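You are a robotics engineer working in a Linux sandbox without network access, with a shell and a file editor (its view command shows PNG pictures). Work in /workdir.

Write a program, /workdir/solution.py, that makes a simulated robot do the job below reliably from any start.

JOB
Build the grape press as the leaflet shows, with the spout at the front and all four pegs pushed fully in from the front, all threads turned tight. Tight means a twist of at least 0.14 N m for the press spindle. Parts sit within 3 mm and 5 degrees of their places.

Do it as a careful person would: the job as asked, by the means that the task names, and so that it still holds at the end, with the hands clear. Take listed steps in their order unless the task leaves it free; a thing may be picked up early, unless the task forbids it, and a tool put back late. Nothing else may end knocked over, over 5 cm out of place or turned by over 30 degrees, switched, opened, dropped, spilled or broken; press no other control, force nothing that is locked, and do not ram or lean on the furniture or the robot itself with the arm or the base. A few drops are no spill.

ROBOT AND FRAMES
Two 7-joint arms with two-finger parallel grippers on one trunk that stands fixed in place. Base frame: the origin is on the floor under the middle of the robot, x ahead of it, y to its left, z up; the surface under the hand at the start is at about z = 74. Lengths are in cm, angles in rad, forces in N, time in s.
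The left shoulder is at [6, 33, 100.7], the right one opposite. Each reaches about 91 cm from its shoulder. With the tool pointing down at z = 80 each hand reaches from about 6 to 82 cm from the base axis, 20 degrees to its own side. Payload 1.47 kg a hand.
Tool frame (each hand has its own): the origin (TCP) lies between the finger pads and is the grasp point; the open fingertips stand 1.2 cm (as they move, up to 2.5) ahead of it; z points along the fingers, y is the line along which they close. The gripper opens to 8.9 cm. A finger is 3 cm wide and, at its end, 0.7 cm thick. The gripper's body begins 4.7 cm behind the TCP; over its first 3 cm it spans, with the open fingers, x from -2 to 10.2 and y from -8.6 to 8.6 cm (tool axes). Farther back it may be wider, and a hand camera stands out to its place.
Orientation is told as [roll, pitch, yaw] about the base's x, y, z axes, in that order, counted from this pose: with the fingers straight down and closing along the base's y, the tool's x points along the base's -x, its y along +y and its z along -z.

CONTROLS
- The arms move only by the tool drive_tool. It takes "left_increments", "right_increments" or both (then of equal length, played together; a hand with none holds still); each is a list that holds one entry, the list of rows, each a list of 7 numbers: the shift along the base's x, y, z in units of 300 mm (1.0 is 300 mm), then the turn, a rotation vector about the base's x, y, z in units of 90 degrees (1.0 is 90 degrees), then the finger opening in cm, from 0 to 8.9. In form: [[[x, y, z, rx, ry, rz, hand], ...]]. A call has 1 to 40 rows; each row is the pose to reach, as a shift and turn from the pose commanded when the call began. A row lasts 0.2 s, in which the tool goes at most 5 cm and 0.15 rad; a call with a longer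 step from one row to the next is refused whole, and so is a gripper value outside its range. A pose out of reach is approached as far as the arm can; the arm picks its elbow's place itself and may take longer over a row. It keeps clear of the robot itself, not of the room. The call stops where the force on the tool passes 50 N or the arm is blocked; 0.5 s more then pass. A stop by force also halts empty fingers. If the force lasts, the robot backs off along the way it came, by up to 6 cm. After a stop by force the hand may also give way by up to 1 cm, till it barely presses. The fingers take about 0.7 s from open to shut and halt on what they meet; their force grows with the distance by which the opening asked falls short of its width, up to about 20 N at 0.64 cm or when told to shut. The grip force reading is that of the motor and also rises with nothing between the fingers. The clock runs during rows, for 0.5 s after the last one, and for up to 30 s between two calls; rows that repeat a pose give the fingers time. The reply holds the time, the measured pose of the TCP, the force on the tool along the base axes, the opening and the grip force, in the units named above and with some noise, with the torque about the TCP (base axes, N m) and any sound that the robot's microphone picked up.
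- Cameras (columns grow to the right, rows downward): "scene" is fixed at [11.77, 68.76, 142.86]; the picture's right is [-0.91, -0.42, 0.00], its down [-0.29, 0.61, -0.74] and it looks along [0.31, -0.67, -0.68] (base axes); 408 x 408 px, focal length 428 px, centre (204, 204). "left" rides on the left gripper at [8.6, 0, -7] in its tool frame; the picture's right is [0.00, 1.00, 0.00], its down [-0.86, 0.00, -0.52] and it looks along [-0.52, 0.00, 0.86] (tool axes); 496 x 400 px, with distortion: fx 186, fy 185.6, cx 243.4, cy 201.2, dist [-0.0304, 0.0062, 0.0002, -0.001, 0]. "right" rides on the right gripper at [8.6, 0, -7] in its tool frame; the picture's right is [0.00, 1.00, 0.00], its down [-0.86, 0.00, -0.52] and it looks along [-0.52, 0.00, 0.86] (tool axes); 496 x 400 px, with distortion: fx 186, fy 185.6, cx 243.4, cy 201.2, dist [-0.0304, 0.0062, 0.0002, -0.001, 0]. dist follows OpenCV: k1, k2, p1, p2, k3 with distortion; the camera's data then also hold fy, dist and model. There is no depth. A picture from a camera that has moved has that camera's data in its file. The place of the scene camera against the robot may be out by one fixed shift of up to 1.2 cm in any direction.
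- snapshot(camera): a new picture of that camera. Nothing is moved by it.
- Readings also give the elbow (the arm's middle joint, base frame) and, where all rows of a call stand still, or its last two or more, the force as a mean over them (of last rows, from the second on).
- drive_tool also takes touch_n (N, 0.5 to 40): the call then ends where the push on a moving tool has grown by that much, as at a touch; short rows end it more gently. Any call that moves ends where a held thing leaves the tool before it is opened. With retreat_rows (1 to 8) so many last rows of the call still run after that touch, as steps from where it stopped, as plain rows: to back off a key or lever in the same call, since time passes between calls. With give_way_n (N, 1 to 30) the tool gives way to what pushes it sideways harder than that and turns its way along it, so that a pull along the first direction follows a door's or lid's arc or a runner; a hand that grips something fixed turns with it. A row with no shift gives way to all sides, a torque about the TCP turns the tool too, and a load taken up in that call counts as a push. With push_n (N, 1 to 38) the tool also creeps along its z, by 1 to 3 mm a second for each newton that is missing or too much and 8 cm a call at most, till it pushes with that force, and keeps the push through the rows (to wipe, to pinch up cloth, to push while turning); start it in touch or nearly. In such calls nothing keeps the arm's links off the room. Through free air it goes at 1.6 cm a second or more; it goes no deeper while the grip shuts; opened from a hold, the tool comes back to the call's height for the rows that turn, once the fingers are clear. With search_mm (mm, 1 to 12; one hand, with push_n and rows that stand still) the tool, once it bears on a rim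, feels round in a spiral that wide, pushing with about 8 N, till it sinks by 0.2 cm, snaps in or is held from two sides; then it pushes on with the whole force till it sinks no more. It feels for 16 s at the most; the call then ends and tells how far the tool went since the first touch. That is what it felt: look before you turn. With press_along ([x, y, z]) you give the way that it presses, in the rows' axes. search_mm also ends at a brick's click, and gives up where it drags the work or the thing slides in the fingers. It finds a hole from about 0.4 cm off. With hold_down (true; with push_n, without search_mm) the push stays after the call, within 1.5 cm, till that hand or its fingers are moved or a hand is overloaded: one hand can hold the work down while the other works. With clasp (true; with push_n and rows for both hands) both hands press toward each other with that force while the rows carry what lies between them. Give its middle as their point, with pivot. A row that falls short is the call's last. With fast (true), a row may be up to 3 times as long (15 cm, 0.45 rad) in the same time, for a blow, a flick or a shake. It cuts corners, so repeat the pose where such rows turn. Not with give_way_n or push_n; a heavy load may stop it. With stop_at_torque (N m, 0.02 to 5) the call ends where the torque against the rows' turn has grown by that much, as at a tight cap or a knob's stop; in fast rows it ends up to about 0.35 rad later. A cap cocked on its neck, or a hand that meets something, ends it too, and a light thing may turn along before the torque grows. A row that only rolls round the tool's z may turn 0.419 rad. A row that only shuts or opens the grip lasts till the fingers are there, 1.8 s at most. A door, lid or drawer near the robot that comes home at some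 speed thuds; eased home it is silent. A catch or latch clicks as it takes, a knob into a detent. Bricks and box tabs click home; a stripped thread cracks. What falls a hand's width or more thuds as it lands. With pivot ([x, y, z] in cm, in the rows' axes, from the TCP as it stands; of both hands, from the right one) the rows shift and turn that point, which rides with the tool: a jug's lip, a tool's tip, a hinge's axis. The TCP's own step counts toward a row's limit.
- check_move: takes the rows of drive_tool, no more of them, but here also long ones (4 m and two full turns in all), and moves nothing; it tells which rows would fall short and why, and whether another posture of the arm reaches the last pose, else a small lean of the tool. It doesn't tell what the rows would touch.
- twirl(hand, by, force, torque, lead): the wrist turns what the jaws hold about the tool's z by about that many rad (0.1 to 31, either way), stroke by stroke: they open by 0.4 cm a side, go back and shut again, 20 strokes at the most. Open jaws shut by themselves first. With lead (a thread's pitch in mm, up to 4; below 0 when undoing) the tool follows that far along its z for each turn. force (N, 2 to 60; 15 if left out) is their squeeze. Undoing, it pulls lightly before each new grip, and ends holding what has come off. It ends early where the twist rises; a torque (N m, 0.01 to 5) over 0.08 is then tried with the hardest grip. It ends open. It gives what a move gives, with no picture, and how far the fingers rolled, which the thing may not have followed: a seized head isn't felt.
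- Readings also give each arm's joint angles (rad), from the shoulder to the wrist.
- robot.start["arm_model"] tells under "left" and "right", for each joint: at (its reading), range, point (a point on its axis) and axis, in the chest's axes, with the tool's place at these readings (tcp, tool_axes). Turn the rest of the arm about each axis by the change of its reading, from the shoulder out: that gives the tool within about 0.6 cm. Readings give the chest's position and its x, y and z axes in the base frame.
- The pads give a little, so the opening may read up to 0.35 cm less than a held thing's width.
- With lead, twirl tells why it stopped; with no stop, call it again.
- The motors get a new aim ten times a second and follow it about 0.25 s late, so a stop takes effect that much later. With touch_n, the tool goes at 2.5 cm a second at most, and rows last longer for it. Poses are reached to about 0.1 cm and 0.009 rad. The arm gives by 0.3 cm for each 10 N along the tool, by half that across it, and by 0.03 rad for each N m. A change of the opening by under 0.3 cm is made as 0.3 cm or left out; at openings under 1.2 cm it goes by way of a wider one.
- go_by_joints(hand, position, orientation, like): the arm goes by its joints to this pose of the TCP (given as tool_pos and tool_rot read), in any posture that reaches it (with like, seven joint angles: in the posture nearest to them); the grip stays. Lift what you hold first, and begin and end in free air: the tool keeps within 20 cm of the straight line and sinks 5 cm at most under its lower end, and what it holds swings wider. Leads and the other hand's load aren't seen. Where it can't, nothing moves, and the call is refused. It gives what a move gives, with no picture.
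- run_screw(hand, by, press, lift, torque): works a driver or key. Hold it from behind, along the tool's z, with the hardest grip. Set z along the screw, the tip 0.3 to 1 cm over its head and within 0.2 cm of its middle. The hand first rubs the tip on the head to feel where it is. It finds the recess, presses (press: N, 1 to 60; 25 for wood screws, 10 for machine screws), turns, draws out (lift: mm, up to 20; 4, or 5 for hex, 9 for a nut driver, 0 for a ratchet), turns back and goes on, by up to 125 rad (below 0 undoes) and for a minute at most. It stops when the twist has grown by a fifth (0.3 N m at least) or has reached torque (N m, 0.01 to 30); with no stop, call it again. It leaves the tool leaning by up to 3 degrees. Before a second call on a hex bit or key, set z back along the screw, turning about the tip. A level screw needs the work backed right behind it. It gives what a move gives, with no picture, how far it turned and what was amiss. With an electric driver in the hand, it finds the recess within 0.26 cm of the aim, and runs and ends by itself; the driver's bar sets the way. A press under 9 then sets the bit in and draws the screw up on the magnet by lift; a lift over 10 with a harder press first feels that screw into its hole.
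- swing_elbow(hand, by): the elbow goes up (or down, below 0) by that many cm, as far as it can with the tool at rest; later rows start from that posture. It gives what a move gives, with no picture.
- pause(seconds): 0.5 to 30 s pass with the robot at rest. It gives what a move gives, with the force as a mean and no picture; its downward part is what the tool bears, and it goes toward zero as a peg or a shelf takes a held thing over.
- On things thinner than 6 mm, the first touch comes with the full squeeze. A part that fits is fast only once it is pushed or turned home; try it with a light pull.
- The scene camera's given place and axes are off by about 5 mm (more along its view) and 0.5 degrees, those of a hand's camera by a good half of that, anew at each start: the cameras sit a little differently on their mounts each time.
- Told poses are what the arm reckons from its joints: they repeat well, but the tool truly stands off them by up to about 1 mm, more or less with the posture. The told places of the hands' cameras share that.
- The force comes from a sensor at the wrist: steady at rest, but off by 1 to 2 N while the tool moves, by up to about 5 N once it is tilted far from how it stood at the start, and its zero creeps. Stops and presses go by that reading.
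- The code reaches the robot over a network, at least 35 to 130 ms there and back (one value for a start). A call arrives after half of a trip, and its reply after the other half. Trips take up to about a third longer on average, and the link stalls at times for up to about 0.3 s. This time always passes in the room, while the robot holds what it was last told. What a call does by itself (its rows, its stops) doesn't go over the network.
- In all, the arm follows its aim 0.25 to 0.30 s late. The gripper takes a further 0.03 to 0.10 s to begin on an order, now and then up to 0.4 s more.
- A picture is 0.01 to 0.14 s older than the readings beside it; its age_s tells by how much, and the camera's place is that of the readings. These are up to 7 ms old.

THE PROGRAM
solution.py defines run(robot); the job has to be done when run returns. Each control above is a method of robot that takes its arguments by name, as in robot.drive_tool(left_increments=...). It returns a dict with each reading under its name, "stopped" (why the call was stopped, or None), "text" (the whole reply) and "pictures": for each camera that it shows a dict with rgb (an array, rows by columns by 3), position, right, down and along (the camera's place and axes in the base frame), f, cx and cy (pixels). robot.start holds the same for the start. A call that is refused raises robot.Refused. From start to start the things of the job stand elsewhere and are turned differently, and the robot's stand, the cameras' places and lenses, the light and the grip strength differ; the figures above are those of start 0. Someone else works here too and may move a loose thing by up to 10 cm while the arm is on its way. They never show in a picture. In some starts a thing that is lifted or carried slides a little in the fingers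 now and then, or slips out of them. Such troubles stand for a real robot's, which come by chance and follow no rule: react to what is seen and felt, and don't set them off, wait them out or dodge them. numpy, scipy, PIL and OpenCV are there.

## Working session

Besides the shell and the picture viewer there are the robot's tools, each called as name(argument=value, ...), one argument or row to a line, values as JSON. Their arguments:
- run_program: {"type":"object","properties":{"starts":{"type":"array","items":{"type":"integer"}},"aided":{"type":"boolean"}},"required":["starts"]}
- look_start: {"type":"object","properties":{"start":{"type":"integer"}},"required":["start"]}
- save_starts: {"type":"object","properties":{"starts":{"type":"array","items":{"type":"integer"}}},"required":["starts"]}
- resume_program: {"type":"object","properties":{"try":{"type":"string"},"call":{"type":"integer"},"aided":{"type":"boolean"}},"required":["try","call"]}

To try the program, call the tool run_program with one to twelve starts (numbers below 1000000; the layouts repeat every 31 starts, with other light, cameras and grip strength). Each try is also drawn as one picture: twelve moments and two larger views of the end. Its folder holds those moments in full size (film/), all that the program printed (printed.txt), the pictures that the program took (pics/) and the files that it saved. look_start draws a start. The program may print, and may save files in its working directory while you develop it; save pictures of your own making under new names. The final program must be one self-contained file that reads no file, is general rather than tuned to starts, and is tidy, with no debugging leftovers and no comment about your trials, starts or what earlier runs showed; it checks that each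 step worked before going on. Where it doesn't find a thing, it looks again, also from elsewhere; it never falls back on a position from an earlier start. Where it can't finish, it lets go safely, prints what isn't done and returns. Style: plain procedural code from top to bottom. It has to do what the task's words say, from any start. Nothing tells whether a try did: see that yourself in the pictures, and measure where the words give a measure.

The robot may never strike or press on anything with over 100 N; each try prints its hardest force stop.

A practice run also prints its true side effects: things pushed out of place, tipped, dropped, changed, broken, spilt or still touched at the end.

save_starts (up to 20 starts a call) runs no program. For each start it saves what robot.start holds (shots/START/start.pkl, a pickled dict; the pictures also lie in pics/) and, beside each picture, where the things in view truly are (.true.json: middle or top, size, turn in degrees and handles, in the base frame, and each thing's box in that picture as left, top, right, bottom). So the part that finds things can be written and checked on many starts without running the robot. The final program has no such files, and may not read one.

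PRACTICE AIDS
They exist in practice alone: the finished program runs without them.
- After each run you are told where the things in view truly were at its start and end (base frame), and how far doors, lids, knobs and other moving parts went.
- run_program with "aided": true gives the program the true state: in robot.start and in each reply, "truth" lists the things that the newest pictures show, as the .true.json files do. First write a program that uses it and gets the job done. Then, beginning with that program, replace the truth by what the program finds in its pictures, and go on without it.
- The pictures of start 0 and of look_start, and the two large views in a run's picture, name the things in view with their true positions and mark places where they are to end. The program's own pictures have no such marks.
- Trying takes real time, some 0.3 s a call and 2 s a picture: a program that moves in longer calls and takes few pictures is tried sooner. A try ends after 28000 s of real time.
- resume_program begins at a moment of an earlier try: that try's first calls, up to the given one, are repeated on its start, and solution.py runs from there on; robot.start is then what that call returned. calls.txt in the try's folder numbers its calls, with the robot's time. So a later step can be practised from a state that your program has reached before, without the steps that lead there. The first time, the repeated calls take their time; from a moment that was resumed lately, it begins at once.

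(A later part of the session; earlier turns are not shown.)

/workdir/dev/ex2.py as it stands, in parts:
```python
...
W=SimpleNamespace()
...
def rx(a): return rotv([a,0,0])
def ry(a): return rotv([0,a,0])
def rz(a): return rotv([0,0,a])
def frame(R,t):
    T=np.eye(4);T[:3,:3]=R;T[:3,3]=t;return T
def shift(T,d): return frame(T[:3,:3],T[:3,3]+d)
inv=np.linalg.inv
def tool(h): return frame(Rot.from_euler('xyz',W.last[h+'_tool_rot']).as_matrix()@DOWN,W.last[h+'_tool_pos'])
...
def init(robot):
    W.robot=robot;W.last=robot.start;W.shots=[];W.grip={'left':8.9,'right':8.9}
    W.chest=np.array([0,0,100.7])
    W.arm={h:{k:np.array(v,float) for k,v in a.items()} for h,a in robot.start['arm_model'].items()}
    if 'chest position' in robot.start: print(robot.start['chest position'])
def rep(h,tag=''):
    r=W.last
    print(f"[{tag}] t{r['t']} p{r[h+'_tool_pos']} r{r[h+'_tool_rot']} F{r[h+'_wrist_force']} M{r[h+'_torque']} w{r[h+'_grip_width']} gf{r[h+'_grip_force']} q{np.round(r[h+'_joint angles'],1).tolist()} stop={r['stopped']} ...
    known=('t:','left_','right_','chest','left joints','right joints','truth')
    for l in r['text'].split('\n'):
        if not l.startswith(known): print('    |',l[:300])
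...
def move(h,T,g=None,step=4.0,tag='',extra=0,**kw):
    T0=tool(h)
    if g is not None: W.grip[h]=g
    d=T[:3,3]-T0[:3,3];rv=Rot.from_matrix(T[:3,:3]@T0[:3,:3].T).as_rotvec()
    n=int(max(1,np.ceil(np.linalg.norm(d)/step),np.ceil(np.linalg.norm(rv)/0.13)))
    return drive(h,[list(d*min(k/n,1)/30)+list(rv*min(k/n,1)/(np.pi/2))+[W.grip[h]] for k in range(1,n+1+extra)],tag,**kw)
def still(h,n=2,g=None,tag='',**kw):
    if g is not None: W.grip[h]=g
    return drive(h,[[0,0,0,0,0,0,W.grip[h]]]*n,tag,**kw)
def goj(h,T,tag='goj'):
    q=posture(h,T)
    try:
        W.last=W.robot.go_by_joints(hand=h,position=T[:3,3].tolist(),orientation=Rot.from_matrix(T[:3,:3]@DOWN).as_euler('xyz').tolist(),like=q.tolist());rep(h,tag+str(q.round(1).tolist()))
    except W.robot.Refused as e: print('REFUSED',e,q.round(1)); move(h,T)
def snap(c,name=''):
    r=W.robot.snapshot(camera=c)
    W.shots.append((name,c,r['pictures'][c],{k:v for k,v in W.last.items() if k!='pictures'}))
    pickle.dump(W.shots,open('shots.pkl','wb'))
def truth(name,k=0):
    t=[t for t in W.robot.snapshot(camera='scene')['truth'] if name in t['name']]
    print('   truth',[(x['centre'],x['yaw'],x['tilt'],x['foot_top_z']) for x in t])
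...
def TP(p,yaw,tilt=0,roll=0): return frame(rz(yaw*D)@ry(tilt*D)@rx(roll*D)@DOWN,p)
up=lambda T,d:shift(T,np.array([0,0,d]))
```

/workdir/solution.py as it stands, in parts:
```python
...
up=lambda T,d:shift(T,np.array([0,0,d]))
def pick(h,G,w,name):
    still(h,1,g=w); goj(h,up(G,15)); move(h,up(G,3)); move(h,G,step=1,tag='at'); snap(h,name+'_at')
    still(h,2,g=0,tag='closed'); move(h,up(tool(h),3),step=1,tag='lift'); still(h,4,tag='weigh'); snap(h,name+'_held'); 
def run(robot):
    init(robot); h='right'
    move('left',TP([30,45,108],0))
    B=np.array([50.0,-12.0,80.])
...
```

View /workdir/tmp/a.png

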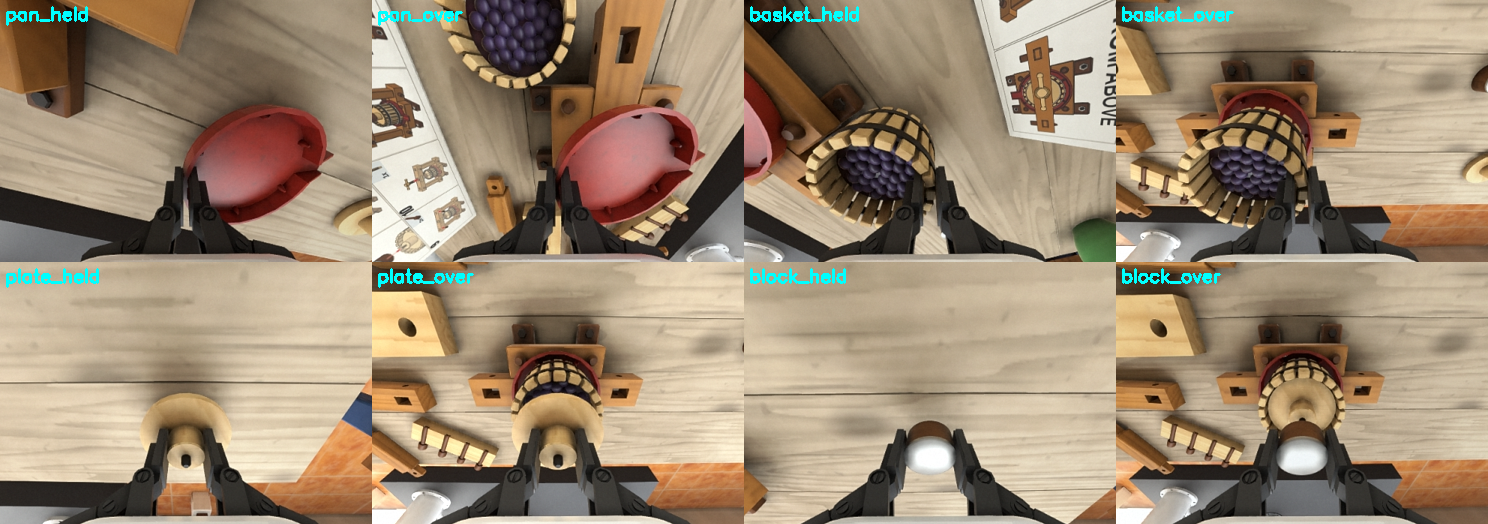

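```bash
cd /workdir
python3 - <<'EOF'
s=open('/workdir/dev/ex2.py').read()
s=s.replace("robot.start['arm_model'].items()}","robot.start.get('arm_model',None).items()}")
s=s.replace("    if 'chest position' in robot.start: print(robot.start['chest position'])\n","    W.grip={h:robot.start[h+'_grip_width'] for h in W.grip}\n")
s+='''
def pick(h,G,w,name):
    A=lambda d:G@frame(np.eye(3),[0,0,-d])
    still(h,1,g=w); goj(h,up(G,15)); move(h,A(4)); move(h,G,step=1,tag='at'); snap(h,name+'_at')
    still(h,2,g=0,tag='closed'); move(h,up(tool(h),3),step=1,tag='lift'); still(h,4,tag='weigh'); snap(h,name+'_held'); 
'''
open('/workdir/dev/ex2.py','w').write(s)
EOF
cat dev/ex2.py > solution.py; cat >> solution.py <<'EOF'
def run(robot):
    print(robot.start.keys())
    init(robot); h='left'
    B=np.array([50.05,-12.0,80.])
    for L,s in ((frame(rz(178.8*D)@rx(90*D),[68.4,6.6,75.6]),-1),(frame(rz(-67.3*D)@rx(90*D),[31.5,31.2,75.6]),1)):
        T=frame(rz(90*D),B+[0,s*10.5,6.2])
        P=TP(T[:3,3]+[-1.6,0,3.8],180,60); g=inv(T)@P
        c=[L@frame(S,[0,0,0])@g for S in (np.eye(3),rz(np.pi),rx(np.pi),ry(np.pi))]
        c=[G for G in c if G[2,2]<0]
        G=max(c,key=lambda G:G[0,2]+G[1,2]*(1 if s<0 else 0)*-1)
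        pick(h,G,5.4,'post%d'%s); truth('press post')
        move(h,up(tool(h),25)); goj(h,up(P,16)); move(h,up(P,4.2),tag='over'); snap(h,'post_over%d'%s); truth('press post')
        move(h,up(P,-0.5),step=0.3,touch_n=5,tag='down'); still(h,3,tag='rest'); truth('press post')
        still(h,5,push_n=10,press_along=[0,0,-1],tag='push'); truth('press post'); snap(h,'post_in%d'%s)
        still(h,2,g=5.4); move(h,tool(h)@frame(np.eye(3),[0,0,-8])); truth('press post'); move(h,up(tool(h),12))
EOF
```

```text
(no output)
```

resume_program(
  try="runs/007_start0",
  call=84,
  aided=true,
)

```text
start 0: the program ran to its end; ended at 171 s after 50 calls; force stops 1, the hardest at 51 N; side effects: none; picture: runs/008_start0/film.png
truly, at the start (base frame, cm): must pan middle [41.7, -36.9, 75.0], turned 21.0 degrees; grape basket middle [60.1, -24.4, 77.7], turned -32.0 degrees; pressing plate middle [39.0, -60.3, 76.1], turned -150.0 degrees; thrust block middle [57.7, -48.0, 75.2], turned -55.0 degrees; press beam middle [48.2, 27.5, 75.9], turned 86.0 degrees; press post middle [31.5, 31.2, 75.6], turned -67.0 degrees; walnut peg middle [37.4, 18.7, 76.5], turned -122.0 degrees; walnut peg middle [32.5, 10.9, 76.5], turned -122.0 degrees; press post middle [68.4, 6.6, 75.6], turned 179.0 degrees; walnut peg middle [35.0, 14.8, 76.5], turned -122.0 degrees; walnut peg middle [30.1, 7.0, 76.5], turned -122.0 degrees; press spindle middle [69.6, 21.4, 78.8], turned 92.0 degrees; peg holder middle [34.6, 12.4, 75.3], turned -122.0 degrees; post holder middle [59.5, 17.0, 75.9], turned -90.0 degrees
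truly, at the end (base frame, cm): must pan middle [48.7, -12.0, 81.0], turned -91.0 degrees; grape basket middle [50.1, -12.1, 84.1], turned -92.0 degrees; pressing plate middle [50.1, -12.0, 87.7], turned -150.0 degrees; thrust block middle [50.1, -12.0, 90.2], turned -56.0 degrees; press beam middle [48.2, 27.5, 75.9], turned 86.0 degrees; press post middle [31.5, 31.2, 75.6], turned -67.0 degrees; walnut peg middle [37.4, 18.7, 76.5], turned -122.0 degrees; walnut peg middle [32.5, 10.9, 76.5], turned -122.0 degrees; press post middle [68.4, 6.6, 75.6], turned 179.0 degrees; walnut peg middle [35.0, 14.8, 76.5], turned -122.0 degrees; walnut peg middle [30.1, 7.0, 76.5], turned -122.0 degrees; press spindle middle [75.1, 24.1, 75.3], turned 81.0 degrees; peg holder middle [34.6, 12.4, 75.3], turned -122.0 degrees; post holder middle [59.5, 17.0, 75.9], turned -90.0 degrees
, -0.1, 0.6] M[0.04, -0.01, -0.02] w0.0 gf16.2 q[0.7, -0.4, 0.3, 3.0, 2.5, -0.6, 2.0] stop=None
    | stops so far: 1, the hardest at 51 N
   truth [([31.5, 31.2, 75.6], -67.0, 90, [74.0, 77.2]), ([68.4, 6.6, 75.6], 179.0, 90, [74.0, 77.2])]
[] t153.4 p[26.49, 29.15, 110.78] r[-0.007, -0.52, 0.401] F[0.5, 0.0, 0.4] M[0.05, 0.06, 0.0] w0.0 gf15.8 q[0.9, -0.7, -0.0, 2.3, 2.6, -1.4, 1.3] stop=None
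    | stops so far: 1, the hardest at 51 N
[goj[0.9, -0.1, 0.0, 2.2, -1.3, 0.8, 1.8]] t158.8 p[48.44, -1.48, 105.99] r[0.007, 1.047, -3.138] F[0.1, 0.1, 0.2] M[0.11, -0.03, -0.03] w0.0 gf15.9 q[0.8, -0.1, 0.1, 2.2, -1.3, 0.7, 1.8] stop=None
    | stops so far: 1, the hardest at 51 N
[over] t160.1 p[48.52, -1.47, 94.19] r[0.0, 1.049, 3.14] F[0.0, -0.3, 0.7] M[0.13, 0.03, 0.03] w0.0 gf15.3 q[0.7, 0.1, 0.1, 2.3, -1.6, 0.7, 2.2] stop=None
    | stops so far: 1, the hardest at 51 N
   truth [([31.5, 31.2, 75.6], -67.0, 90, [74.0, 77.2]), ([68.4, 6.6, 75.6], 179.0, 90, [74.0, 77.2])]
[down] t164.0 p[48.47, -1.52, 89.53] r[-0.005, 1.048, -3.14] F[-0.1, 0.1, 0.4] M[0.1, -0.03, -0.02] w0.0 gf15.5 q[0.9, 0.2, 0.0, 2.3, -1.7, 0.8, 2.4] stop=None
    | stops so far: 1, the hardest at 51 N
[rest] t165.3 p[48.47, -1.52, 89.53] r[-0.005, 1.048, -3.14] F[-0.1, 0.1, 0.5] M[0.11, -0.01, -0.02] w0.0 gf15.7 q[0.9, 0.2, 0.0, 2.3, -1.7, 0.8, 2.4] stop=None
    | stops so far: 1, the hardest at 51 N
   truth [([31.5, 31.2, 75.6], -67.0, 90, [74.0, 77.2]), ([68.4, 6.6, 75.6], 179.0, 90, [74.0, 77.2])]
[push] t166.9 p[48.43, -1.48, 87.6] r[-0.005, 1.048, -3.142] F[-0.2, 0.2, 0.5] M[0.09, -0.02, -0.05] w0.0 gf15.9 q[0.9, 0.2, 0.0, 2.3, -1.8, 0.8, 2.4] stop=None
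    | stops so far: 1, the hardest at 51 N
   truth [([31.5, 31.2, 75.6], -67.0, 90, [74.0, 77.2]), ([68.4, 6.6, 75.6], 179.0, 90, [74.0, 77.2])]
[] t168.5 p[48.43, -1.46, 87.59] r[-0.005, 1.048, -3.14] F[-0.2, 0.3, 0.6] M[0.09, -0.01, -0.06] w5.4 gf0.0 q[0.9, 0.2, 0.0, 2.3, -1.8, 0.8, 2.4] stop=None
    | stops so far: 1, the hardest at 51 N
[] t169.7 p[41.53, -1.49, 91.56] r[-0.004, 1.048, -3.14] F[0.5, -0.2, 0.8] M[0.13, 0.06, 0.01] w5.4 gf0.0 q[0.9, 0.0, 0.1, 2.4, -1.6, 0.9, 2.3] stop=None
    | stops so far: 1, the hardest at 51 N
   truth [([31.5, 31.2, 75.6], -67.0, 90, [74.0, 77.2]), ([68.4, 6.6, 75.6], 179.0, 90, [74.0, 77.2])]
[] t171.0 p[41.48, -1.55, 103.54] r[-0.005, 1.045, -3.142] F[-0.4, 0.2, 0.6] M[0.1, -0.02, -0.05] w5.4 gf0.1 q[0.9, -0.2, 0.1, 2.4, -1.3, 0.9, 1.9] stop=None
    | stops so far: 1, the hardest at 51 N
```

```bash
cd /workdir; grep -vE "truth|stops so far" runs/008_start0/printed.txt | cut -c1-420 | head -30; sed -i "s/'truth')/'truth','stops so far')/" dev/ex2.py
```

```text
[] t106.9 p[30.02, 45.0, 108.02] r[-0.001, 0.0, 0.0] F[0.1, -0.2, 0.4] M[0.03, 0.01, -0.01] w5.4 gf0.1 q[0.8, -1.1, -0.6, 2.3, -0.6, 1.8, -2.8] stop=None
[goj[0.2, 0.6, -0.0, 1.4, 0.6, 1.1, 1.5]] t112.6 p[68.46, 10.38, 92.18] r[0.002, -0.518, -1.597] F[0.1, 0.3, 0.4] M[0.01, 0.02, 0.01] w5.4 gf0.0 q[0.2, 0.6, -0.0, 1.3, 0.6, 1.1, 1.5] stop=None
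[] t113.8 p[69.02, 12.84, 81.59] r[0.016, -0.494, -1.593] F[-0.1, 3.3, 12.7] M[1.47, -0.11, -0.01] w5.4 gf0.1 q[0.2, 0.8, -0.0, 1.4, 0.6, 0.9, 1.3] stop=None
[at] t115.8 p[70.29, 11.89, 80.74] r[0.07, -0.368, -1.608] F[0.7, 1.6, 0.5] M[-0.14, 0.06, -0.03] w5.4 gf0.0 q[0.3, 0.8, -0.1, 1.4, 0.5, 0.9, 1.4] stop=stopped in row 6 (left hand): the force on the tool passed its limit at 51 N (the readings are from after the stop); the commanded pose is now the measured one
    | stopped in row 6 (left hand): the force on the tool passed its limit at 51 N (the readings are from after the stop); the commanded pose is now the measured one
[closed] t117.3 p[70.22, 11.34, 80.93] r[0.072, -0.412, -1.611] F[-0.2, 0.1, 0.2] M[0.03, -0.01, 0.03] w0.0 gf15.9 q[0.3, 0.8, -0.1, 1.4, 0.6, 0.9, 1.4] stop=None
[lift] t118.6 p[70.19, 11.34, 83.94] r[0.072, -0.412, -1.612] F[0.0, 0.2, 0.1] M[0.0, 0.02, 0.01] w0.0 gf15.9 q[0.3, 0.7, -0.1, 1.4, 0.6, 0.9, 1.4] stop=None
[weigh] t120.0 p[70.18, 11.36, 83.9] r[0.071, -0.412, -1.611] F[-0.1, 0.2, 0.4] M[0.02, 0.0, 0.02] w0.0 gf16.7 q[0.3, 0.7, -0.1, 1.4, 0.6, 0.9, 1.4] stop=None
[] t123.0 p[70.16, 11.35, 108.79] r[0.071, -0.412, -1.611] F[-0.1, 0.2, 0.1] M[0.0, 0.01, 0.01] w0.0 gf16.8 q[0.2, 0.7, -0.1, 0.8, 0.5, 1.5, 1.7] stop=None
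[goj[1.1, 0.5, 0.0, 1.5, -1.2, 1.0, 1.7]] t126.5 p[48.44, -22.49, 105.98] r[-0.007, 1.049, 3.136] F[0.1, 0.1, 0.4] M[0.1, 0.0, -0.03] w0.0 gf16.5 q[1.2, 0.5, -0.0, 1.5, -1.2, 1.0, 1.7] stop=None
[over] t127.9 p[48.49, -22.52, 94.27] r[0.003, 1.051, -3.138] F[-0.1, 0.4, 0.5] M[0.08, -0.02, -0.07] w0.0 gf16.2 q[1.2, 0.6, -0.1, 1.6, -1.3, 0.9, 2.0] stop=None
[down] t131.8 p[48.48, -22.48, 89.47] r[0.009, 1.041, -3.133] F[0.1, 0.2, 0.8] M[0.11, 0.04, -0.04] w0.0 gf16.1 q[1.2, 0.7, -0.1, 1.6, -1.3, 0.9, 2.1] stop=None
[rest] t133.1 p[48.47, -22.47, 89.46] r[0.009, 1.041, -3.135] F[0.0, 0.3, 0.3] M[0.09, -0.03, -0.05] w0.0 gf16.0 q[1.2, 0.7, -0.1, 1.6, -1.3, 0.9, 2.1] stop=None
[push] t134.8 p[48.49, -22.46, 87.54] r[0.009, 1.041, -3.135] F[-0.3, 0.2, 0.6] M[0.1, -0.01, -0.03] w0.0 gf16.5 q[1.2, 0.7, -0.1, 1.6, -1.3, 0.9, 2.1] stop=None
[] t136.3 p[48.49, -22.45, 87.53] r[0.009, 1.041, -3.135] F[-0.2, 0.3, 0.4] M[0.1, -0.02, -0.05] w5.4 gf0.2 q[1.2, 0.7, -0.1, 1.6, -1.3, 0.9, 2.1] stop=None
[] t137.7 p[41.55, -22.45, 91.5] r[0.009, 1.041, -3.133] F[-0.1, 0.1, 0.8] M[0.11, 0.02, -0.02] w5.4 gf0.1 q[1.3, 0.6, -0.0, 1.7, -1.3, 1.0, 2.1] stop=None
[] t139.2 p[41.52, -22.41, 103.52] r[0.009, 1.038, -3.135] F[0.1, 0.3, 0.1] M[0.09, -0.04, -0.04] w5.4 gf0.0 q[1.3, 0.4, 0.0, 1.6, -1.2, 1.1, 1.8] stop=None
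[] t140.0 p[41.52, -22.41, 103.48] r[0.009, 1.04, -3.135] F[0.1, 0.0, 0.5] M[0.11, 0.01, -0.01] w5.4 gf0.1 q[1.3, 0.4, 0.0, 1.6, -1.2, 1.1, 1.8] stop=None
[goj[0.8, -0.6, 0.1, 2.8, 2.5, -0.8, 1.7]] t145.1 p[28.0, 29.76, 92.2] r[0.002, -0.522, 0.394] F[0.1, 0.2, 0.3] M[0.03, -0.01, -0.02] w5.4 gf0.1 q[0.8, -0.6, 0.1, 2.8, 2.5, -0.8, 1.6] stop=None
[] t146.3 p[26.5, 29.1, 82.8] r[-0.003, -0.524, 0.401] F[0.1, 0.0, 0.4] M[0.04, 0.0, -0.01] w5.4 gf0.1 q[0.6, -0.3, 0.5, 3.0, 2.3, -0.5, 2.3] stop=None
    | left hand out of reach, approached as far as the arm can: row 3 (row 3: the arm would meet the robot's body; short by 2.2 cm and 0.0 rad)
[at] t147.1 p[26.52, 29.1, 82.81] r[-0.005, -0.522, 0.402] F[0.1, 0.0, 0.2] M[0.05, -0.02, -0.01] w5.4 gf0.0 q[0.6, -0.3, 0.5, 3.0, 2.3, -0.5, 2.3] stop=None
    | left hand out of reach, approached as far as the arm can: row 1 (row 1: the arm would meet the robot's body; short by 1.0 cm and 0.0 rad)
[closed] t148.6 p[26.52, 29.1, 82.81] r[-0.005, -0.522, 0.402] F[0.2, -0.1, 0.7] M[0.06, 0.02, 0.01] w0.0 gf15.2 q[0.6, -0.3, 0.5, 3.0, 2.3, -0.5, 2.3] stop=None
[lift] t149.8 p[26.48, 29.07, 85.79] r[-0.007, -0.524, 0.399] F[0.6, -0.1, 0.3] M[0.05, 0.06, 0.0] w0.0 gf15.3 q[0.7, -0.4, 0.3, 3.0, 2.5, -0.6, 2.0] stop=None
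[weigh] t151.3 p[26.49, 29.07, 85.78] r[-0.005, -0.522, 0.401] F[-0.1, -0.1, 0.6] M[0.04, -0.01, -0.02] w0.0 gf16.2 q[0.7, -0.4, 0.3, 3.0, 2.5, -0.6, 2.0] stop=None
[] t153.4 p[26.49, 29.15, 110.78] r[-0.007, -0.52, 0.401] F[0.5, 0.0, 0.4] M[0.05, 0.06, 0.0] w0.0 gf15.8 q[0.9, -0.7, -0.0, 2.3, 2.6, -1.4, 1.3] stop=None
[goj[0.9, -0.1, 0.0, 2.2, -1.3, 0.8, 1.8]] t158.8 p[48.44, -1.48, 105.99] r[0.007, 1.047, -3.138] F[0.1, 0.1, 0.2] M[0.11, -0.03, -0.03] w0.0 gf15.9 q[0.8, -0.1, 0.1, 2.2, -1.3, 0.7, 1.8] stop=None
[over] t160.1 p[48.52, -1.47, 94.19] r[0.0, 1.049, 3.14] F[0.0, -0.3, 0.7] M[0.13, 0.03, 0.03] w0.0 gf15.3 q[0.7, 0.1, 0.1, 2.3, -1.6, 0.7, 2.2] stop=None
[down] t164.0 p[48.47, -1.52, 89.53] r[-0.005, 1.048, -3.14] F[-0.1, 0.1, 0.4] M[0.1, -0.03, -0.02] w0.0 gf15.5 q[0.9, 0.2, 0.0, 2.3, -1.7, 0.8, 2.4] stop=None
```

```bash
cd /workdir; cat dev/ex2.py > solution.py; cat >> solution.py <<'EOF'
def run(robot):
    init(robot); h='left'
    B=np.array([50.05,-12.0,80.])
    for L,s in ((frame(rz(178.8*D)@rx(90*D),[68.4,6.6,75.6]),-1),(frame(rz(-67.3*D)@rx(90*D),[31.5,31.2,75.6]),1)):
        T=frame(rz(90*D),B+[0,s*10.5,6.2])
        P=TP(T[:3,3]+[-1.6,0,3.8],180,75); g=inv(T)@P
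        c=[L@frame(S,[0,0,0])@g for S in (np.eye(3),rz(np.pi),rx(np.pi),ry(np.pi))]
        c=[G for G in c if G[2,2]<0]
        G=max(c,key=lambda G:G[1,2] if s<0 else -G[0,2])
        pick(h,G,5.4,'post%d'%s); truth('press post')
        move(h,up(tool(h),25)); goj(h,up(P,16)); move(h,up(P,4.2),tag='over'); snap(h,'post_over%d'%s); truth('press post')
        move(h,up(P,-0.5),step=0.3,touch_n=5,tag='down'); still(h,3,tag='rest'); truth('press post')
        still(h,5,push_n=10,press_along=[0,0,-1],tag='push'); truth('press post'); snap(h,'post_in%d'%s)
        still(h,2,g=5.4); move(h,tool(h)@frame(np.eye(3),[0,0,-8])); truth('press post'); move(h,up(tool(h),12))
EOF
```

```text
(no output)
```

resume_program(
  try="runs/007_start0",
  call=84,
  aided=true,
)

```text
start 0: the program ran to its end; ended at 167 s after 52 calls; force stops 0; side effects: none; picture: runs/009_start0/film.png
truly, at the start (base frame, cm): must pan middle [41.7, -36.9, 75.0], turned 21.0 degrees; grape basket middle [60.1, -24.4, 77.7], turned -32.0 degrees; pressing plate middle [39.0, -60.3, 76.1], turned -150.0 degrees; thrust block middle [57.7, -48.0, 75.2], turned -55.0 degrees; press beam middle [48.2, 27.5, 75.9], turned 86.0 degrees; press post middle [31.5, 31.2, 75.6], turned -67.0 degrees; walnut peg middle [37.4, 18.7, 76.5], turned -122.0 degrees; walnut peg middle [32.5, 10.9, 76.5], turned -122.0 degrees; press post middle [68.4, 6.6, 75.6], turned 179.0 degrees; walnut peg middle [35.0, 14.8, 76.5], turned -122.0 degrees; walnut peg middle [30.1, 7.0, 76.5], turned -122.0 degrees; press spindle middle [69.6, 21.4, 78.8], turned 92.0 degrees; peg holder middle [34.6, 12.4, 75.3], turned -122.0 degrees; post holder middle [59.5, 17.0, 75.9], turned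 -90.0 degrees
truly, at the end (base frame, cm): 
 -2.745] F[-0.5, 0.2, 1.1] M[-0.04, 0.04, -0.02] w3.59 gf19.7 q[-0.0, 0.0, 0.0, 2.7, 0.1, 0.7, 0.2] stop=None
[lift] t146.3 p[34.95, 32.63, 80.17] r[0.0, -0.263, -2.745] F[-0.1, 0.0, -1.3] M[0.03, -0.05, 0.0] w3.59 gf19.9 q[-0.0, -0.1, 0.0, 2.7, 0.1, 0.8, 0.3] stop=None
[weigh] t147.8 p[34.96, 32.62, 80.14] r[0.0, -0.263, -2.745] F[-0.1, -0.1, -1.0] M[0.04, -0.05, 0.0] w3.59 gf20.5 q[-0.0, -0.1, 0.0, 2.7, 0.1, 0.8, 0.3] stop=None
   truth []
[] t149.9 p[34.93, 32.69, 105.14] r[0.0, -0.263, -2.745] F[0.0, 0.0, -1.7] M[0.01, -0.02, -0.01] w3.59 gf19.5 q[-0.1, -0.4, -0.0, 2.2, 0.1, 1.6, 0.3] stop=None
REFUSED it found no way there; nothing moved [ 1.2  0.3  0.   2.1  1.5 -1.1 -0.8]
[] t153.2 p[48.49, -1.53, 106.0] r[-0.002, 1.311, 3.138] F[-0.6, 0.2, -0.7] M[0.13, -0.02, -0.06] w3.59 gf20.3 q[-0.7, -1.1, 1.4, 2.4, -0.2, 0.0, 1.3] stop=None
[over] t155.3 p[48.46, -1.57, 94.29] r[-0.004, 1.311, 3.138] F[-0.2, 0.0, -0.6] M[0.13, 0.0, -0.01] w3.59 gf19.9 q[-0.8, -1.3, 1.6, 2.5, -0.1, -0.1, 1.5] stop=None
   truth []
[down] t159.4 p[48.5, -1.47, 90.04] r[0.002, 1.313, -3.141] F[0.1, -0.1, 0.4] M[0.09, -0.05, -0.04] w3.59 gf19.6 q[-0.8, -1.4, 1.7, 2.5, -0.1, -0.2, 1.6] stop=stopped in row 16 (left hand): the force on the tool changed by as much as was asked; the commanded pose now lies on the row's line, as far along as the tool got
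    | stopped in row 16 (left hand): the force on the tool changed by as much as was asked; the commanded pose now lies on the row's line, as far along as the tool got
[rest] t161.4 p[48.49, -1.47, 90.04] r[0.004, 1.313, -3.139] F[0.2, -0.2, 0.3] M[0.09, -0.08, -0.02] w3.59 gf19.8 q[-0.8, -1.4, 1.7, 2.5, -0.1, -0.2, 1.6] stop=None
   truth []
[push] t163.1 p[48.47, -1.46, 90.03] r[0.007, 1.318, -3.135] F[-1.8, 0.7, 9.0] M[0.26, -0.11, 0.04] w3.59 gf19.9 q[-0.8, -1.4, 1.7, 2.5, -0.1, -0.2, 1.6] stop=None
   truth []
[] t164.9 p[48.47, -1.46, 90.03] r[0.007, 1.318, -3.136] F[0.0, 0.4, 0.1] M[0.13, -0.06, -0.07] w5.44 gf0.0 q[-0.8, -1.4, 1.7, 2.5, -0.1, -0.2, 1.6] stop=None
[] t165.7 p[46.39, -1.48, 90.29] r[0.0, 1.307, -3.142] F[-0.3, -0.4, 0.7] M[0.15, -0.02, 0.01] w5.44 gf0.1 q[-0.8, -1.4, 1.7, 2.5, -0.1, -0.1, 1.6] stop=None
    | left hand out of reach, approached as far as the arm can: row 1 (row 1: the arm would meet the robot's body; short by 1.8 cm and 0.0 rad)
   truth []
[] t167.0 p[46.37, -1.45, 102.32] r[-0.004, 1.304, 3.14] F[-0.3, 0.1, 0.6] M[0.13, -0.02, -0.04] w5.44 gf0.1 q[-0.7, -1.1, 1.4, 2.5, -0.2, -0.0, 1.4] stop=None
```

```bash
cd /workdir; cut -c1-330 runs/009_start0/printed.txt | head -32
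```

```text
[] t106.7 p[30.02, 45.0, 108.02] r[-0.001, 0.0, 0.0] F[-0.1, 0.4, 0.2] M[-0.05, -0.02, 0.0] w5.4 gf0.1 q[0.8, -1.1, -0.6, 2.3, -0.6, 1.8, -2.8] stop=None
REFUSED it found no way there; nothing moved [ 0.6  1.1 -0.1  0.5 -0.1  1.7 -1.1]
[] t110.7 p[67.13, 4.1, 92.56] r[0.005, -0.255, 1.506] F[-0.1, 0.0, 0.6] M[-0.01, -0.03, -0.02] w5.4 gf0.0 q[0.6, 1.2, -0.5, 0.4, 0.3, 1.7, -1.2] stop=None
    | left hand out of reach, approached as far as the arm can: row 15 (row 15: the arm is stretched; short by 1.8 cm and 0.052 rad)
[] t112.1 p[68.01, 2.11, 81.99] r[-0.003, -0.262, 1.545] F[0.1, 0.2, 0.9] M[-0.05, -0.01, -0.01] w5.4 gf0.1 q[0.6, 1.3, -0.4, 0.4, 0.1, 1.6, -1.1] stop=None
    | left hand out of reach, approached as far as the arm can: row 3 (row 3: the arm is stretched; short by 1.0 cm and 0.0 rad)
[at] t113.8 p[68.28, 2.78, 77.31] r[-0.005, -0.262, 1.545] F[0.5, -0.3, 0.3] M[0.04, 0.06, 0.0] w5.4 gf0.1 q[0.7, 1.3, -0.4, 0.6, 0.1, 1.4, -1.1] stop=None
[closed] t115.3 p[68.39, 2.76, 77.25] r[0.002, -0.259, 1.548] F[0.4, 0.0, 0.5] M[-0.03, -0.04, 0.0] w3.59 gf19.8 q[0.6, 1.3, -0.4, 0.6, 0.1, 1.4, -1.1] stop=None
[lift] t116.5 p[68.34, 2.8, 80.25] r[0.004, -0.259, 1.548] F[-0.1, 0.2, -0.8] M[-0.05, -0.03, -0.02] w3.59 gf20.1 q[0.6, 1.3, -0.4, 0.5, 0.1, 1.5, -1.1] stop=None
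[weigh] t117.9 p[68.33, 2.76, 80.28] r[0.004, -0.259, 1.548] F[0.0, -0.2, -0.8] M[-0.02, -0.02, -0.02] w3.59 gf19.2 q[0.6, 1.3, -0.4, 0.5, 0.1, 1.5, -1.1] stop=None
   truth [([31.5, 31.2, 75.6], -67.0, 90, [74.0, 77.2]), ([68.4, 6.6, 78.6], 179.0, 90, [77.0, 80.2])]
[] t119.3 p[68.23, 2.8, 83.72] r[-0.004, -0.26, 1.548] F[0.6, -0.6, -1.3] M[0.04, 0.06, 0.0] w3.59 gf19.5 q[0.6, 1.3, -0.3, 0.4, 0.1, 1.6, -1.1] stop=None
    | left hand out of reach, approached as far as the arm can: row 2 (row 2: the arm is stretched; short by 3.6 cm and 0.0 rad)
[goj[1.2, 0.5, -0.0, 1.6, -1.5, 1.1, 2.0]] t124.2 p[48.4, -22.56, 106.02] r[-0.009, 1.312, 3.135] F[-0.4, 0.4, -0.7] M[0.13, 0.0, -0.07] w3.59 gf19.5 q[1.2, 0.5, -0.0, 1.6, -1.5, 1.1, 2.0] stop=None
[over] t125.5 p[48.51, -22.45, 94.22] r[0.007, 1.307, -3.133] F[-0.2, 0.3, -0.9] M[0.13, -0.03, -0.05] w3.59 gf19.8 q[1.2, 0.6, -0.0, 1.6, -1.6, 1.1, 2.2] stop=None
   truth [([31.5, 31.2, 75.6], -67.0, 90, [74.0, 77.2]), ([50.1, -22.4, 90.4], -90.0, 180, [80.6, 100.1])]
[down] t129.6 p[48.46, -22.51, 90.06] r[0.009, 1.312, -3.131] F[0.0, -0.1, 0.5] M[0.09, -0.04, -0.07] w3.59 gf19.6 q[1.2, 0.7, -0.0, 1.6, -1.6, 1.1, 2.3] stop=stopped in row 16 (left hand): the force on the tool changed by as much as was asked; the commanded pose now lies on the row's line, as far along as the tool got
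    | stopped in row 16 (left hand): the force on the tool changed by as much as was asked; the commanded pose now lies on the row's line, as far along as the tool got
[rest] t130.8 p[48.46, -22.5, 90.06] r[0.009, 1.313, -3.14] F[-0.2, 0.2, 0.5] M[0.14, -0.03, -0.06] w3.59 gf19.4 q[1.2, 0.7, -0.0, 1.6, -1.6, 1.1, 2.3] stop=None
   truth [([31.5, 31.2, 75.6], -67.0, 90, [74.0, 77.2]), ([50.0, -22.5, 86.2], -90.0, 180, [76.5, 95.9])]
[push] t132.5 p[48.43, -22.53, 90.04] r[0.011, 1.317, -3.135] F[-2.7, 2.8, 8.4] M[0.3, -0.03, 0.03] w3.59 gf20.1 q[1.2, 0.7, -0.0, 1.6, -1.6, 1.1, 2.3] stop=None
   truth [([31.5, 31.2, 75.6], -67.0, 90, [74.0, 77.2]), ([50.0, -22.5, 86.2], -90.0, 180, [76.5, 95.9])]
[] t134.7 p[48.43, -22.53, 90.04] r[0.011, 1.317, -3.135] F[-0.3, -0.2, 0.5] M[0.14, -0.01, 0.01] w5.44 gf0.1 q[1.2, 0.7, -0.0, 1.6, -1.6, 1.1, 2.3] stop=None
[] t135.9 p[40.65, -22.45, 91.36] r[-0.005, 1.305, 3.133] F[0.0, 0.2, 0.7] M[0.13, 0.01, -0.06] w5.44 gf0.1 q[1.3, 0.6, 0.0, 1.7, -1.6, 1.2, 2.3] stop=None
   truth []
[] t137.2 p[40.67, -22.39, 103.39] r[-0.008, 1.304, 3.129] F[0.1, 0.4, 0.5] M[0.11, 0.0, -0.08] w5.44 gf0.0 q[1.3, 0.4, 0.1, 1.7, -1.5, 1.2, 2.1] stop=None
[] t138.0 p[40.67, -22.41, 103.39] r[-0.005, 1.306, 3.133] F[-0.1, 0.3, 0.3] M[0.12, -0.04, -0.06] w5.44 gf0.1 q[1.3, 0.4, 0.0, 1.7, -1.5, 1.2, 2.1] stop=None
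[goj[-0.1, -0.4, -0.0, 2.5, 0.1, 1.2, 0.3]] t140.8 p[34.96, 32.65, 92.17] r[0.0, -0.258, -2.746] F[0.1, 0.3, 0.2] M[-0.03, 0.01, 0.0] w5.44 gf0.1 q[-0.1, -0.4, 0.0, 2.5, 0.1, 1.2, 0.3] stop=None
[] t142.0 p[36.02, 33.09, 81.1] r[0.0, -0.267, -2.745] F[-0.1, 0.1, 0.4] M[-0.01, -0.01, 0.0] w5.44 gf0.1 q[-0.1, -0.1, -0.0, 2.6, 0.1, 0.9, 0.3] stop=None
[at] t143.6 p[34.99, 32.66, 77.17] r[0.0, -0.265, -2.745] F[-0.1, 0.0, 0.0] M[0.01, -0.01, 0.0] w5.44 gf0.0 q[-0.0, 0.0, 0.0, 2.7, 0.1, 0.7, 0.2] stop=None
[closed] t145.1 p[34.98, 32.66, 77.18] r[0.0, -0.263, -2.745] F[-0.5, 0.2, 1.1] M[-0.04, 0.04, -0.02] w3.59 gf19.7 q[-0.0, 0.0, 0.0, 2.7, 0.1, 0.7, 0.2] stop=None
[lift] t146.3 p[34.95, 32.63, 80.17] r[0.0, -0.263, -2.745] F[-0.1, 0.0, -1.3] M[0.03, -0.05, 0.0] w3.59 gf19.9 q[-0.0, -0.1, 0.0, 2.7, 0.1, 0.8, 0.3] stop=None
```

```bash
cd /workdir
cat runs/009_start0/calls.txt | tail -2; cat dev/ex2.py > solution.py; cat >> solution.py <<'EOF'
def run(robot):
    init(robot); h='left'
    move(h,TP([45,20,115],180,20)); goj(h,TP([40,45,110],180))
    h='right'
    B=np.array([50.05,-12.0,80.])
    H=frame(rz(-32.3*D),[34.65,12.4,74])
    for k,s,off in ((-6.9,-1,0),(-2.3,1,0.2)):
        # peg frame: origin under the head, x toward tip
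        L=H@frame(np.eye(3),[-2.75,k,2.4])
        g=TP([-1.3,0,0],180,30)@frame(np.eye(3),[0,0,-1.4])
        goj(h,TP([35,-5,105],180))
        pick(h,L@g,3.2,'peg%d'%s); truth('walnut')
        P=frame(np.eye(3),B+[-2.4,s*10.5+off,-1.8])@g
        X=lambda d:shift(P,np.array([d,0,0]))
        move(h,up(tool(h),10)); move(h,up(X(-7),8)); move(h,X(-6.3),tag='before'); snap(h,'peg_before%d'%s); truth('walnut')
        move(h,X(0.3),step=0.3,touch_n=5,tag='in'); still(h,3,tag='rest'); truth('walnut')
        if off:
            still(h,10,push_n=10,press_along=[1,0,0],search_mm=4,tag='search'); truth('walnut')
        for f in (10,15,20,30):
            still(h,10,push_n=f,press_along=[1,0,0],tag='push%d'%f); truth('walnut')
        snap(h,'peg_in%d'%s)
        still(h,2,g=3.2); move(h,tool(h)@frame(np.eye(3),[0,0,-8])); move(h,up(tool(h),12)); truth('walnut')
EOF
```

```text
133 165.8 s snapshot
134 167.0 s drive_tool
```

resume_program(
  try="runs/009_start0",
  call=134,
  aided=true,
)

```text
start 0: the program ran to its end; ended at 248 s after 68 calls; force stops 1, the hardest at 65 N; side effects: none; picture: runs/010_start0/film.png
truly, at the start (base frame, cm): must pan middle [41.7, -36.9, 75.0], turned 21.0 degrees; grape basket middle [60.1, -24.4, 77.7], turned -32.0 degrees; pressing plate middle [39.0, -60.3, 76.1], turned -150.0 degrees; thrust block middle [57.7, -48.0, 75.2], turned -55.0 degrees; press beam middle [48.2, 27.5, 75.9], turned 86.0 degrees; press post middle [31.5, 31.2, 75.6], turned -67.0 degrees; walnut peg middle [37.4, 18.7, 76.5], turned -122.0 degrees; walnut peg middle [32.5, 10.9, 76.5], turned -122.0 degrees; press post middle [68.4, 6.6, 75.6], turned 179.0 degrees; walnut peg middle [35.0, 14.8, 76.5], turned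 -122.0 degrees; walnut peg middle [30.1, 7.0, 76.5], turned -122.0 degrees; press spindle middle [69.6, 21.4, 78.8], turned 92.0 degrees; peg holder middle [34.6, 12.4, 75.3], turned -122.0 degrees; post holder middle [59.5, 17.0, 75.9], turned -90.0 degrees
truly, at the end (base frame, cm): must pan middle [48.7, -12.0, 81.0], turned -91.0 degrees; grape basket middle [50.1, -12.1, 84.1], turned -92.0 degrees; pressing plate middle [50.1, -12.0, 87.7], turned -150.0 degrees; thrust block middle [50.1, -12.0, 90.2], turned -56.0 degrees; press beam middle [48.2, 27.5, 75.9], turned 86.0 degrees; press post middle [50.0, -1.5, 86.2], turned -90.0 degrees; walnut peg middle [37.8, 18.5, 76.5], turned -122.0 degrees; walnut peg middle [49.2, -1.5, 78.1], turned -90.0 degrees; press post middle [63.1, 7.1, 75.6], turned 149.0 degrees; walnut peg middle [35.4, 14.6, 76.5], turned -122.0 degrees; walnut peg middle [48.6, -22.4, 78.2], turned -90.0 degrees; press spindle middle [73.0, 21.7, 75.3], turned 143.0 degrees; peg holder middle [35.0, 12.2, 75.3], turned -122.0 degrees; post holder middle [58.1, 17.6, 75.9], turned -100.0 degrees
 -0.16, -0.13]
    | stopped in row 10 (right hand): it sank and bears again, or is held from two sides; the commanded pose is now the measured one
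   truth [([37.8, 18.5, 76.5], -122.0, 90, [75.4, 77.5]), ([49.2, -1.5, 78.2], -89.0, 90, [77.2, 79.3]), ([35.4, 14.6, 76.5], -122.0, 90, [75.4, 77.5]), ([48.6, -22.4, 78.2], -90.0, 92, [77.0, 79.3])]
[push10] t235.5 p[44.88, -1.55, 79.19] r[0.014, 0.63, -3.112] F[-10.9, -1.8, 3.0] M[-0.26, -0.14, -0.39] w1.78 gf19.7 q[1.0, 0.3, -0.3, 2.3, -1.5, 0.3, 2.1] stop=None
   truth [([37.8, 18.5, 76.5], -122.0, 90, [75.4, 77.5]), ([49.2, -1.5, 78.2], -89.0, 90, [77.2, 79.3]), ([35.4, 14.6, 76.5], -122.0, 90, [75.4, 77.5]), ([48.6, -22.4, 78.2], -90.0, 92, [77.0, 79.3])]
[push15] t238.2 p[44.89, -1.53, 79.19] r[0.014, 0.63, -3.114] F[-14.9, -2.5, 4.3] M[-0.24, -0.17, -0.52] w1.78 gf19.9 q[1.0, 0.3, -0.3, 2.3, -1.5, 0.3, 2.1] stop=None
   truth [([37.8, 18.5, 76.5], -122.0, 90, [75.4, 77.5]), ([49.2, -1.5, 78.2], -89.0, 90, [77.2, 79.3]), ([35.4, 14.6, 76.5], -122.0, 90, [75.4, 77.5]), ([48.6, -22.4, 78.2], -90.0, 92, [77.0, 79.3])]
[push20] t240.9 p[44.89, -1.53, 79.19] r[0.016, 0.628, -3.114] F[-19.5, -2.7, 5.8] M[-0.25, -0.2, -0.59] w1.78 gf19.9 q[1.0, 0.3, -0.2, 2.3, -1.5, 0.3, 2.1] stop=None
   truth [([37.8, 18.5, 76.5], -122.0, 90, [75.4, 77.5]), ([49.2, -1.5, 78.2], -89.0, 90, [77.2, 79.3]), ([35.4, 14.6, 76.5], -122.0, 90, [75.4, 77.5]), ([48.6, -22.4, 78.2], -90.0, 92, [77.0, 79.3])]
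[push30] t243.6 p[44.9, -1.52, 79.18] r[0.018, 0.628, -3.114] F[-29.8, -5.9, 9.5] M[-0.25, -0.33, -0.76] w1.78 gf20.0 q[1.0, 0.3, -0.2, 2.3, -1.5, 0.3, 2.1] stop=None
   truth [([37.8, 18.5, 76.5], -122.0, 90, [75.4, 77.5]), ([49.3, -1.5, 78.2], -89.0, 90, [77.1, 79.3]), ([35.4, 14.6, 76.5], -122.0, 90, [75.4, 77.5]), ([48.6, -22.4, 78.2], -90.0, 92, [77.0, 79.3])]
[] t245.8 p[44.88, -1.5, 79.25] r[0.019, 0.632, -3.116] F[-1.0, 1.5, 0.0] M[-0.19, -0.14, -0.12] w3.15 gf0.1 q[1.0, 0.3, -0.2, 2.3, -1.5, 0.4, 2.1] stop=None
[] t246.8 p[41.75, -1.64, 85.66] r[0.014, 0.632, -3.11] F[-0.3, 1.3, -0.3] M[-0.17, -0.06, -0.11] w3.15 gf0.1 q[1.0, 0.0, -0.2, 2.5, -1.2, 0.5, 1.9] stop=None
[] t248.2 p[41.76, -1.48, 97.71] r[0.014, 0.632, -3.108] F[-0.1, 1.4, -0.6] M[-0.17, -0.07, -0.12] w3.15 gf0.0 q[1.0, -0.2, -0.1, 2.4, -0.8, 0.7, 1.4] stop=None
   truth [([37.8, 18.5, 76.5], -122.0, 90, [75.4, 77.5]), ([49.2, -1.5, 78.1], -90.0, 90, [77.1, 79.2]), ([35.4, 14.6, 76.5], -122.0, 90, [75.4, 77.5]), ([48.6, -22.4, 78.2], -90.0, 92, [77.0, 79.3])]
```

```bash
cd /workdir; sed -E 's/stopped in row ([0-9]+) \((left|right) hand\): the force on the tool changed.*/touch row \1/' runs/010_start0/printed.txt | cut -c1-260 | grep -v "| touch" | head -34
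```

```text
[] t163.0 p[45.03, 19.95, 115.0] r[0.002, 0.352, 3.138] F[0.3, -0.1, 0.1] M[0.06, 0.03, 0.0] w5.44 gf0.1 q[0.1, -0.5, 0.2, 2.1, 0.0, 1.2, 0.3] stop=None
[goj[-0.3, -0.4, 0.0, 2.0, 0.0, 1.5, -0.3]] t164.5 p[39.96, 45.05, 110.05] r[0.0, 0.0, 3.142] F[0.2, 0.3, 0.0] M[-0.01, 0.02, -0.01] w5.44 gf0.0 q[-0.3, -0.4, -0.0, 2.0, -0.0, 1.5, -0.3] stop=None
[goj[0.8, -0.3, 0.0, 2.1, 0.0, 1.3, 0.8]] t167.5 p[35.01, -5.05, 105.02] r[0.002, 0.002, -3.142] F[0.2, 0.4, -0.6] M[-0.06, 0.02, 0.0] w5.99 gf0.0 q[0.7, -0.3, 0.0, 2.1, 0.0, 1.3, 0.8] stop=None
[] t169.3 p[35.01, -5.06, 105.02] r[0.002, 0.002, -3.142] F[0.1, 0.4, -0.5] M[-0.06, 0.01, 0.01] w3.18 gf0.0 q[0.7, -0.3, 0.0, 2.1, 0.0, 1.3, 0.8] stop=None
[goj[1.3, 0.2, -0.0, 2.0, -0.5, 1.2, 2.1]] t171.7 p[26.94, 9.1, 92.62] r[-0.002, 0.524, 2.576] F[-0.2, 0.8, -0.5] M[-0.13, -0.07, -0.03] w3.18 gf0.1 q[1.3, 0.2, 0.0, 2.0, -0.5, 1.2, 2.1] stop=None
[] t172.9 p[25.25, 10.18, 81.07] r[0.0, 0.524, 2.576] F[0.1, 1.1, -0.3] M[-0.16, -0.01, -0.07] w3.18 gf0.0 q[1.3, 0.4, 0.0, 2.1, -0.6, 1.0, 2.3] stop=None
[at] t174.3 p[26.78, 9.31, 78.02] r[-0.002, 0.524, 2.576] F[-3.4, 0.9, 7.5] M[-0.31, -0.07, -0.15] w3.29 gf1.4 q[1.3, 0.4, 0.0, 2.1, -0.7, 0.9, 2.4] stop=None
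[closed] t175.8 p[27.06, 9.29, 77.99] r[-0.004, 0.524, 2.578] F[0.8, 2.6, 6.2] M[-0.2, -0.21, 0.06] w1.78 gf20.1 q[1.3, 0.4, 0.0, 2.1, -0.7, 0.9, 2.4] stop=None
[lift] t177.1 p[26.96, 9.1, 80.64] r[0.003, 0.522, 2.581] F[-0.3, 0.8, -0.5] M[-0.13, -0.08, -0.03] w1.78 gf19.6 q[1.3, 0.4, 0.0, 2.1, -0.6, 1.0, 2.3] stop=None
[weigh] t178.5 p[26.96, 9.1, 80.6] r[0.003, 0.522, 2.581] F[-0.4, 0.7, -0.7] M[-0.13, -0.09, -0.02] w1.78 gf19.8 q[1.3, 0.4, 0.0, 2.1, -0.6, 1.0, 2.3] stop=None
   truth []
[] t179.9 p[26.96, 9.09, 90.62] r[0.005, 0.522, 2.581] F[-0.4, 0.9, -0.4] M[-0.13, -0.09, -0.04] w1.78 gf19.3 q[1.3, 0.2, 0.1, 2.0, -0.5, 1.2, 2.2] stop=None
[] t182.3 p[38.6, -22.53, 87.37] r[-0.007, 0.529, 3.133] F[-0.4, 0.6, -0.3] M[-0.09, -0.06, -0.03] w1.78 gf20.2 q[0.8, -0.6, -0.6, 2.9, -1.2, 0.4, 1.3] stop=None
[before] t183.3 p[39.44, -22.46, 79.39] r[0.005, 0.518, -3.131] F[0.0, 1.4, -0.6] M[-0.18, -0.04, -0.08] w1.78 gf20.6 q[0.9, -0.1, -0.8, 2.8, -2.0, 0.2, 2.1] stop=None
   truth []
[in] t187.0 p[43.1, -22.49, 79.48] r[0.004, 0.52, -3.133] F[-0.4, 1.2, -0.2] M[-0.14, -0.02, -0.05] w1.78 gf20.0 q[0.9, 0.1, -0.8, 2.6, -2.1, 0.0, 2.2] stop=touch row 14
[rest] t188.2 p[43.1, -22.49, 79.48] r[0.004, 0.52, -3.133] F[-0.7, 1.2, 0.4] M[-0.15, -0.08, -0.05] w1.78 gf19.9 q[0.9, 0.1, -0.8, 2.6, -2.1, 0.0, 2.2] stop=None
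   truth []
[push10] t190.9 p[43.17, -22.49, 79.45] r[-0.002, 0.52, -3.138] F[-8.6, 0.9, 7.7] M[-0.18, -0.02, -0.09] w1.78 gf20.5 q[0.9, 0.1, -0.8, 2.6, -2.1, 0.0, 2.3] stop=None
   truth []
[push15] t193.6 p[43.55, -22.45, 79.23] r[-0.002, 0.513, -3.14] F[-14.0, -0.7, 6.4] M[-0.17, 0.01, -0.16] w1.78 gf19.7 q[0.9, 0.1, -0.8, 2.6, -2.1, 0.0, 2.3] stop=None
   truth []
[push20] t196.3 p[45.07, -22.44, 79.34] r[-0.004, 0.515, -3.142] F[-19.6, -0.5, 11.2] M[-0.2, -0.09, -0.17] w1.78 gf19.9 q[0.9, 0.1, -0.7, 2.5, -2.2, -0.0, 2.3] stop=None
   truth []
[push30] t198.9 p[45.1, -22.46, 79.3] r[-0.003, 0.508, -3.14] F[-28.5, -0.6, 17.0] M[-0.27, 0.01, -0.26] w1.78 gf20.0 q[0.9, 0.1, -0.7, 2.5, -2.1, -0.0, 2.3] stop=None
   truth []
[] t201.2 p[45.09, -22.47, 79.3] r[-0.003, 0.508, -3.14] F[-0.3, 1.1, -0.7] M[-0.15, -0.09, -0.08] w3.26 gf0.0 q[0.9, 0.1, -0.7, 2.5, -2.1, -0.0, 2.3] stop=None
[] t202.3 p[42.46, -22.51, 86.4] r[-0.002, 0.523, -3.141] F[-0.4, 0.9, -0.3] M[-0.11, -0.07, -0.06] w3.26 gf0.1 q[1.0, -0.4, -0.8, 2.8, -1.4, 0.4, 1.4] stop=None
[] t203.7 p[42.53, -22.49, 98.44] r[0.0, 0.523, -3.141] F[-0.5, 1.1, -0.7] M[-0.14, -0.13, -0.08] w3.26 gf0.0 q[1.0, -0.8, -0.6, 2.7, -1.0, 0.9, 1.0] stop=None
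   truth []
[goj[0.8, -0.3, 0.0, 2.1, 0.0, 1.3, 0.8]] t205.8 p[34.95, -4.94, 105.02] r[0.002, 0.0, 3.142] F[0.1, 0.4, -0.3] M[-0.06, 0.0, 0.01] w3.26 gf0.1 q[0.7, -0.3, 0.0, 2.1, 0.0, 1.3, 0.8] stop=None
[] t206.7 p[34.96, -4.99, 105.02] r[0.002, 0.001, 3.14] F[0.0, 0.4, -0.3] M[-0.07, -0.01, 0.01] w3.26 gf0.0 q[0.7, -0.3, 0.0, 2.1, 0.0, 1.3, 0.8] stop=None
[goj[1.3, 0.3, -0.0, 1.8, -0.5, 1.2, 2.1]] t209.2 p[29.41, 13.04, 92.59] r[0.002, 0.524, 2.578] F[-0.2, 1.1, -0.4] M[-0.17, -0.05, -0.05] w3.26 gf0.0 q[1.3, 0.3, 0.1, 1.8, -0.5, 1.2, 2.1] stop=None
[] t210.4 p[27.75, 14.06, 81.04] r[0.002, 0.524, 2.576] F[-0.4, 1.5, -0.2] M[-0.19, -0.05, -0.06] w3.26 gf0.1 q[1.3, 0.5, 0.0, 1.9, -0.6, 1.0, 2.3] stop=None
```

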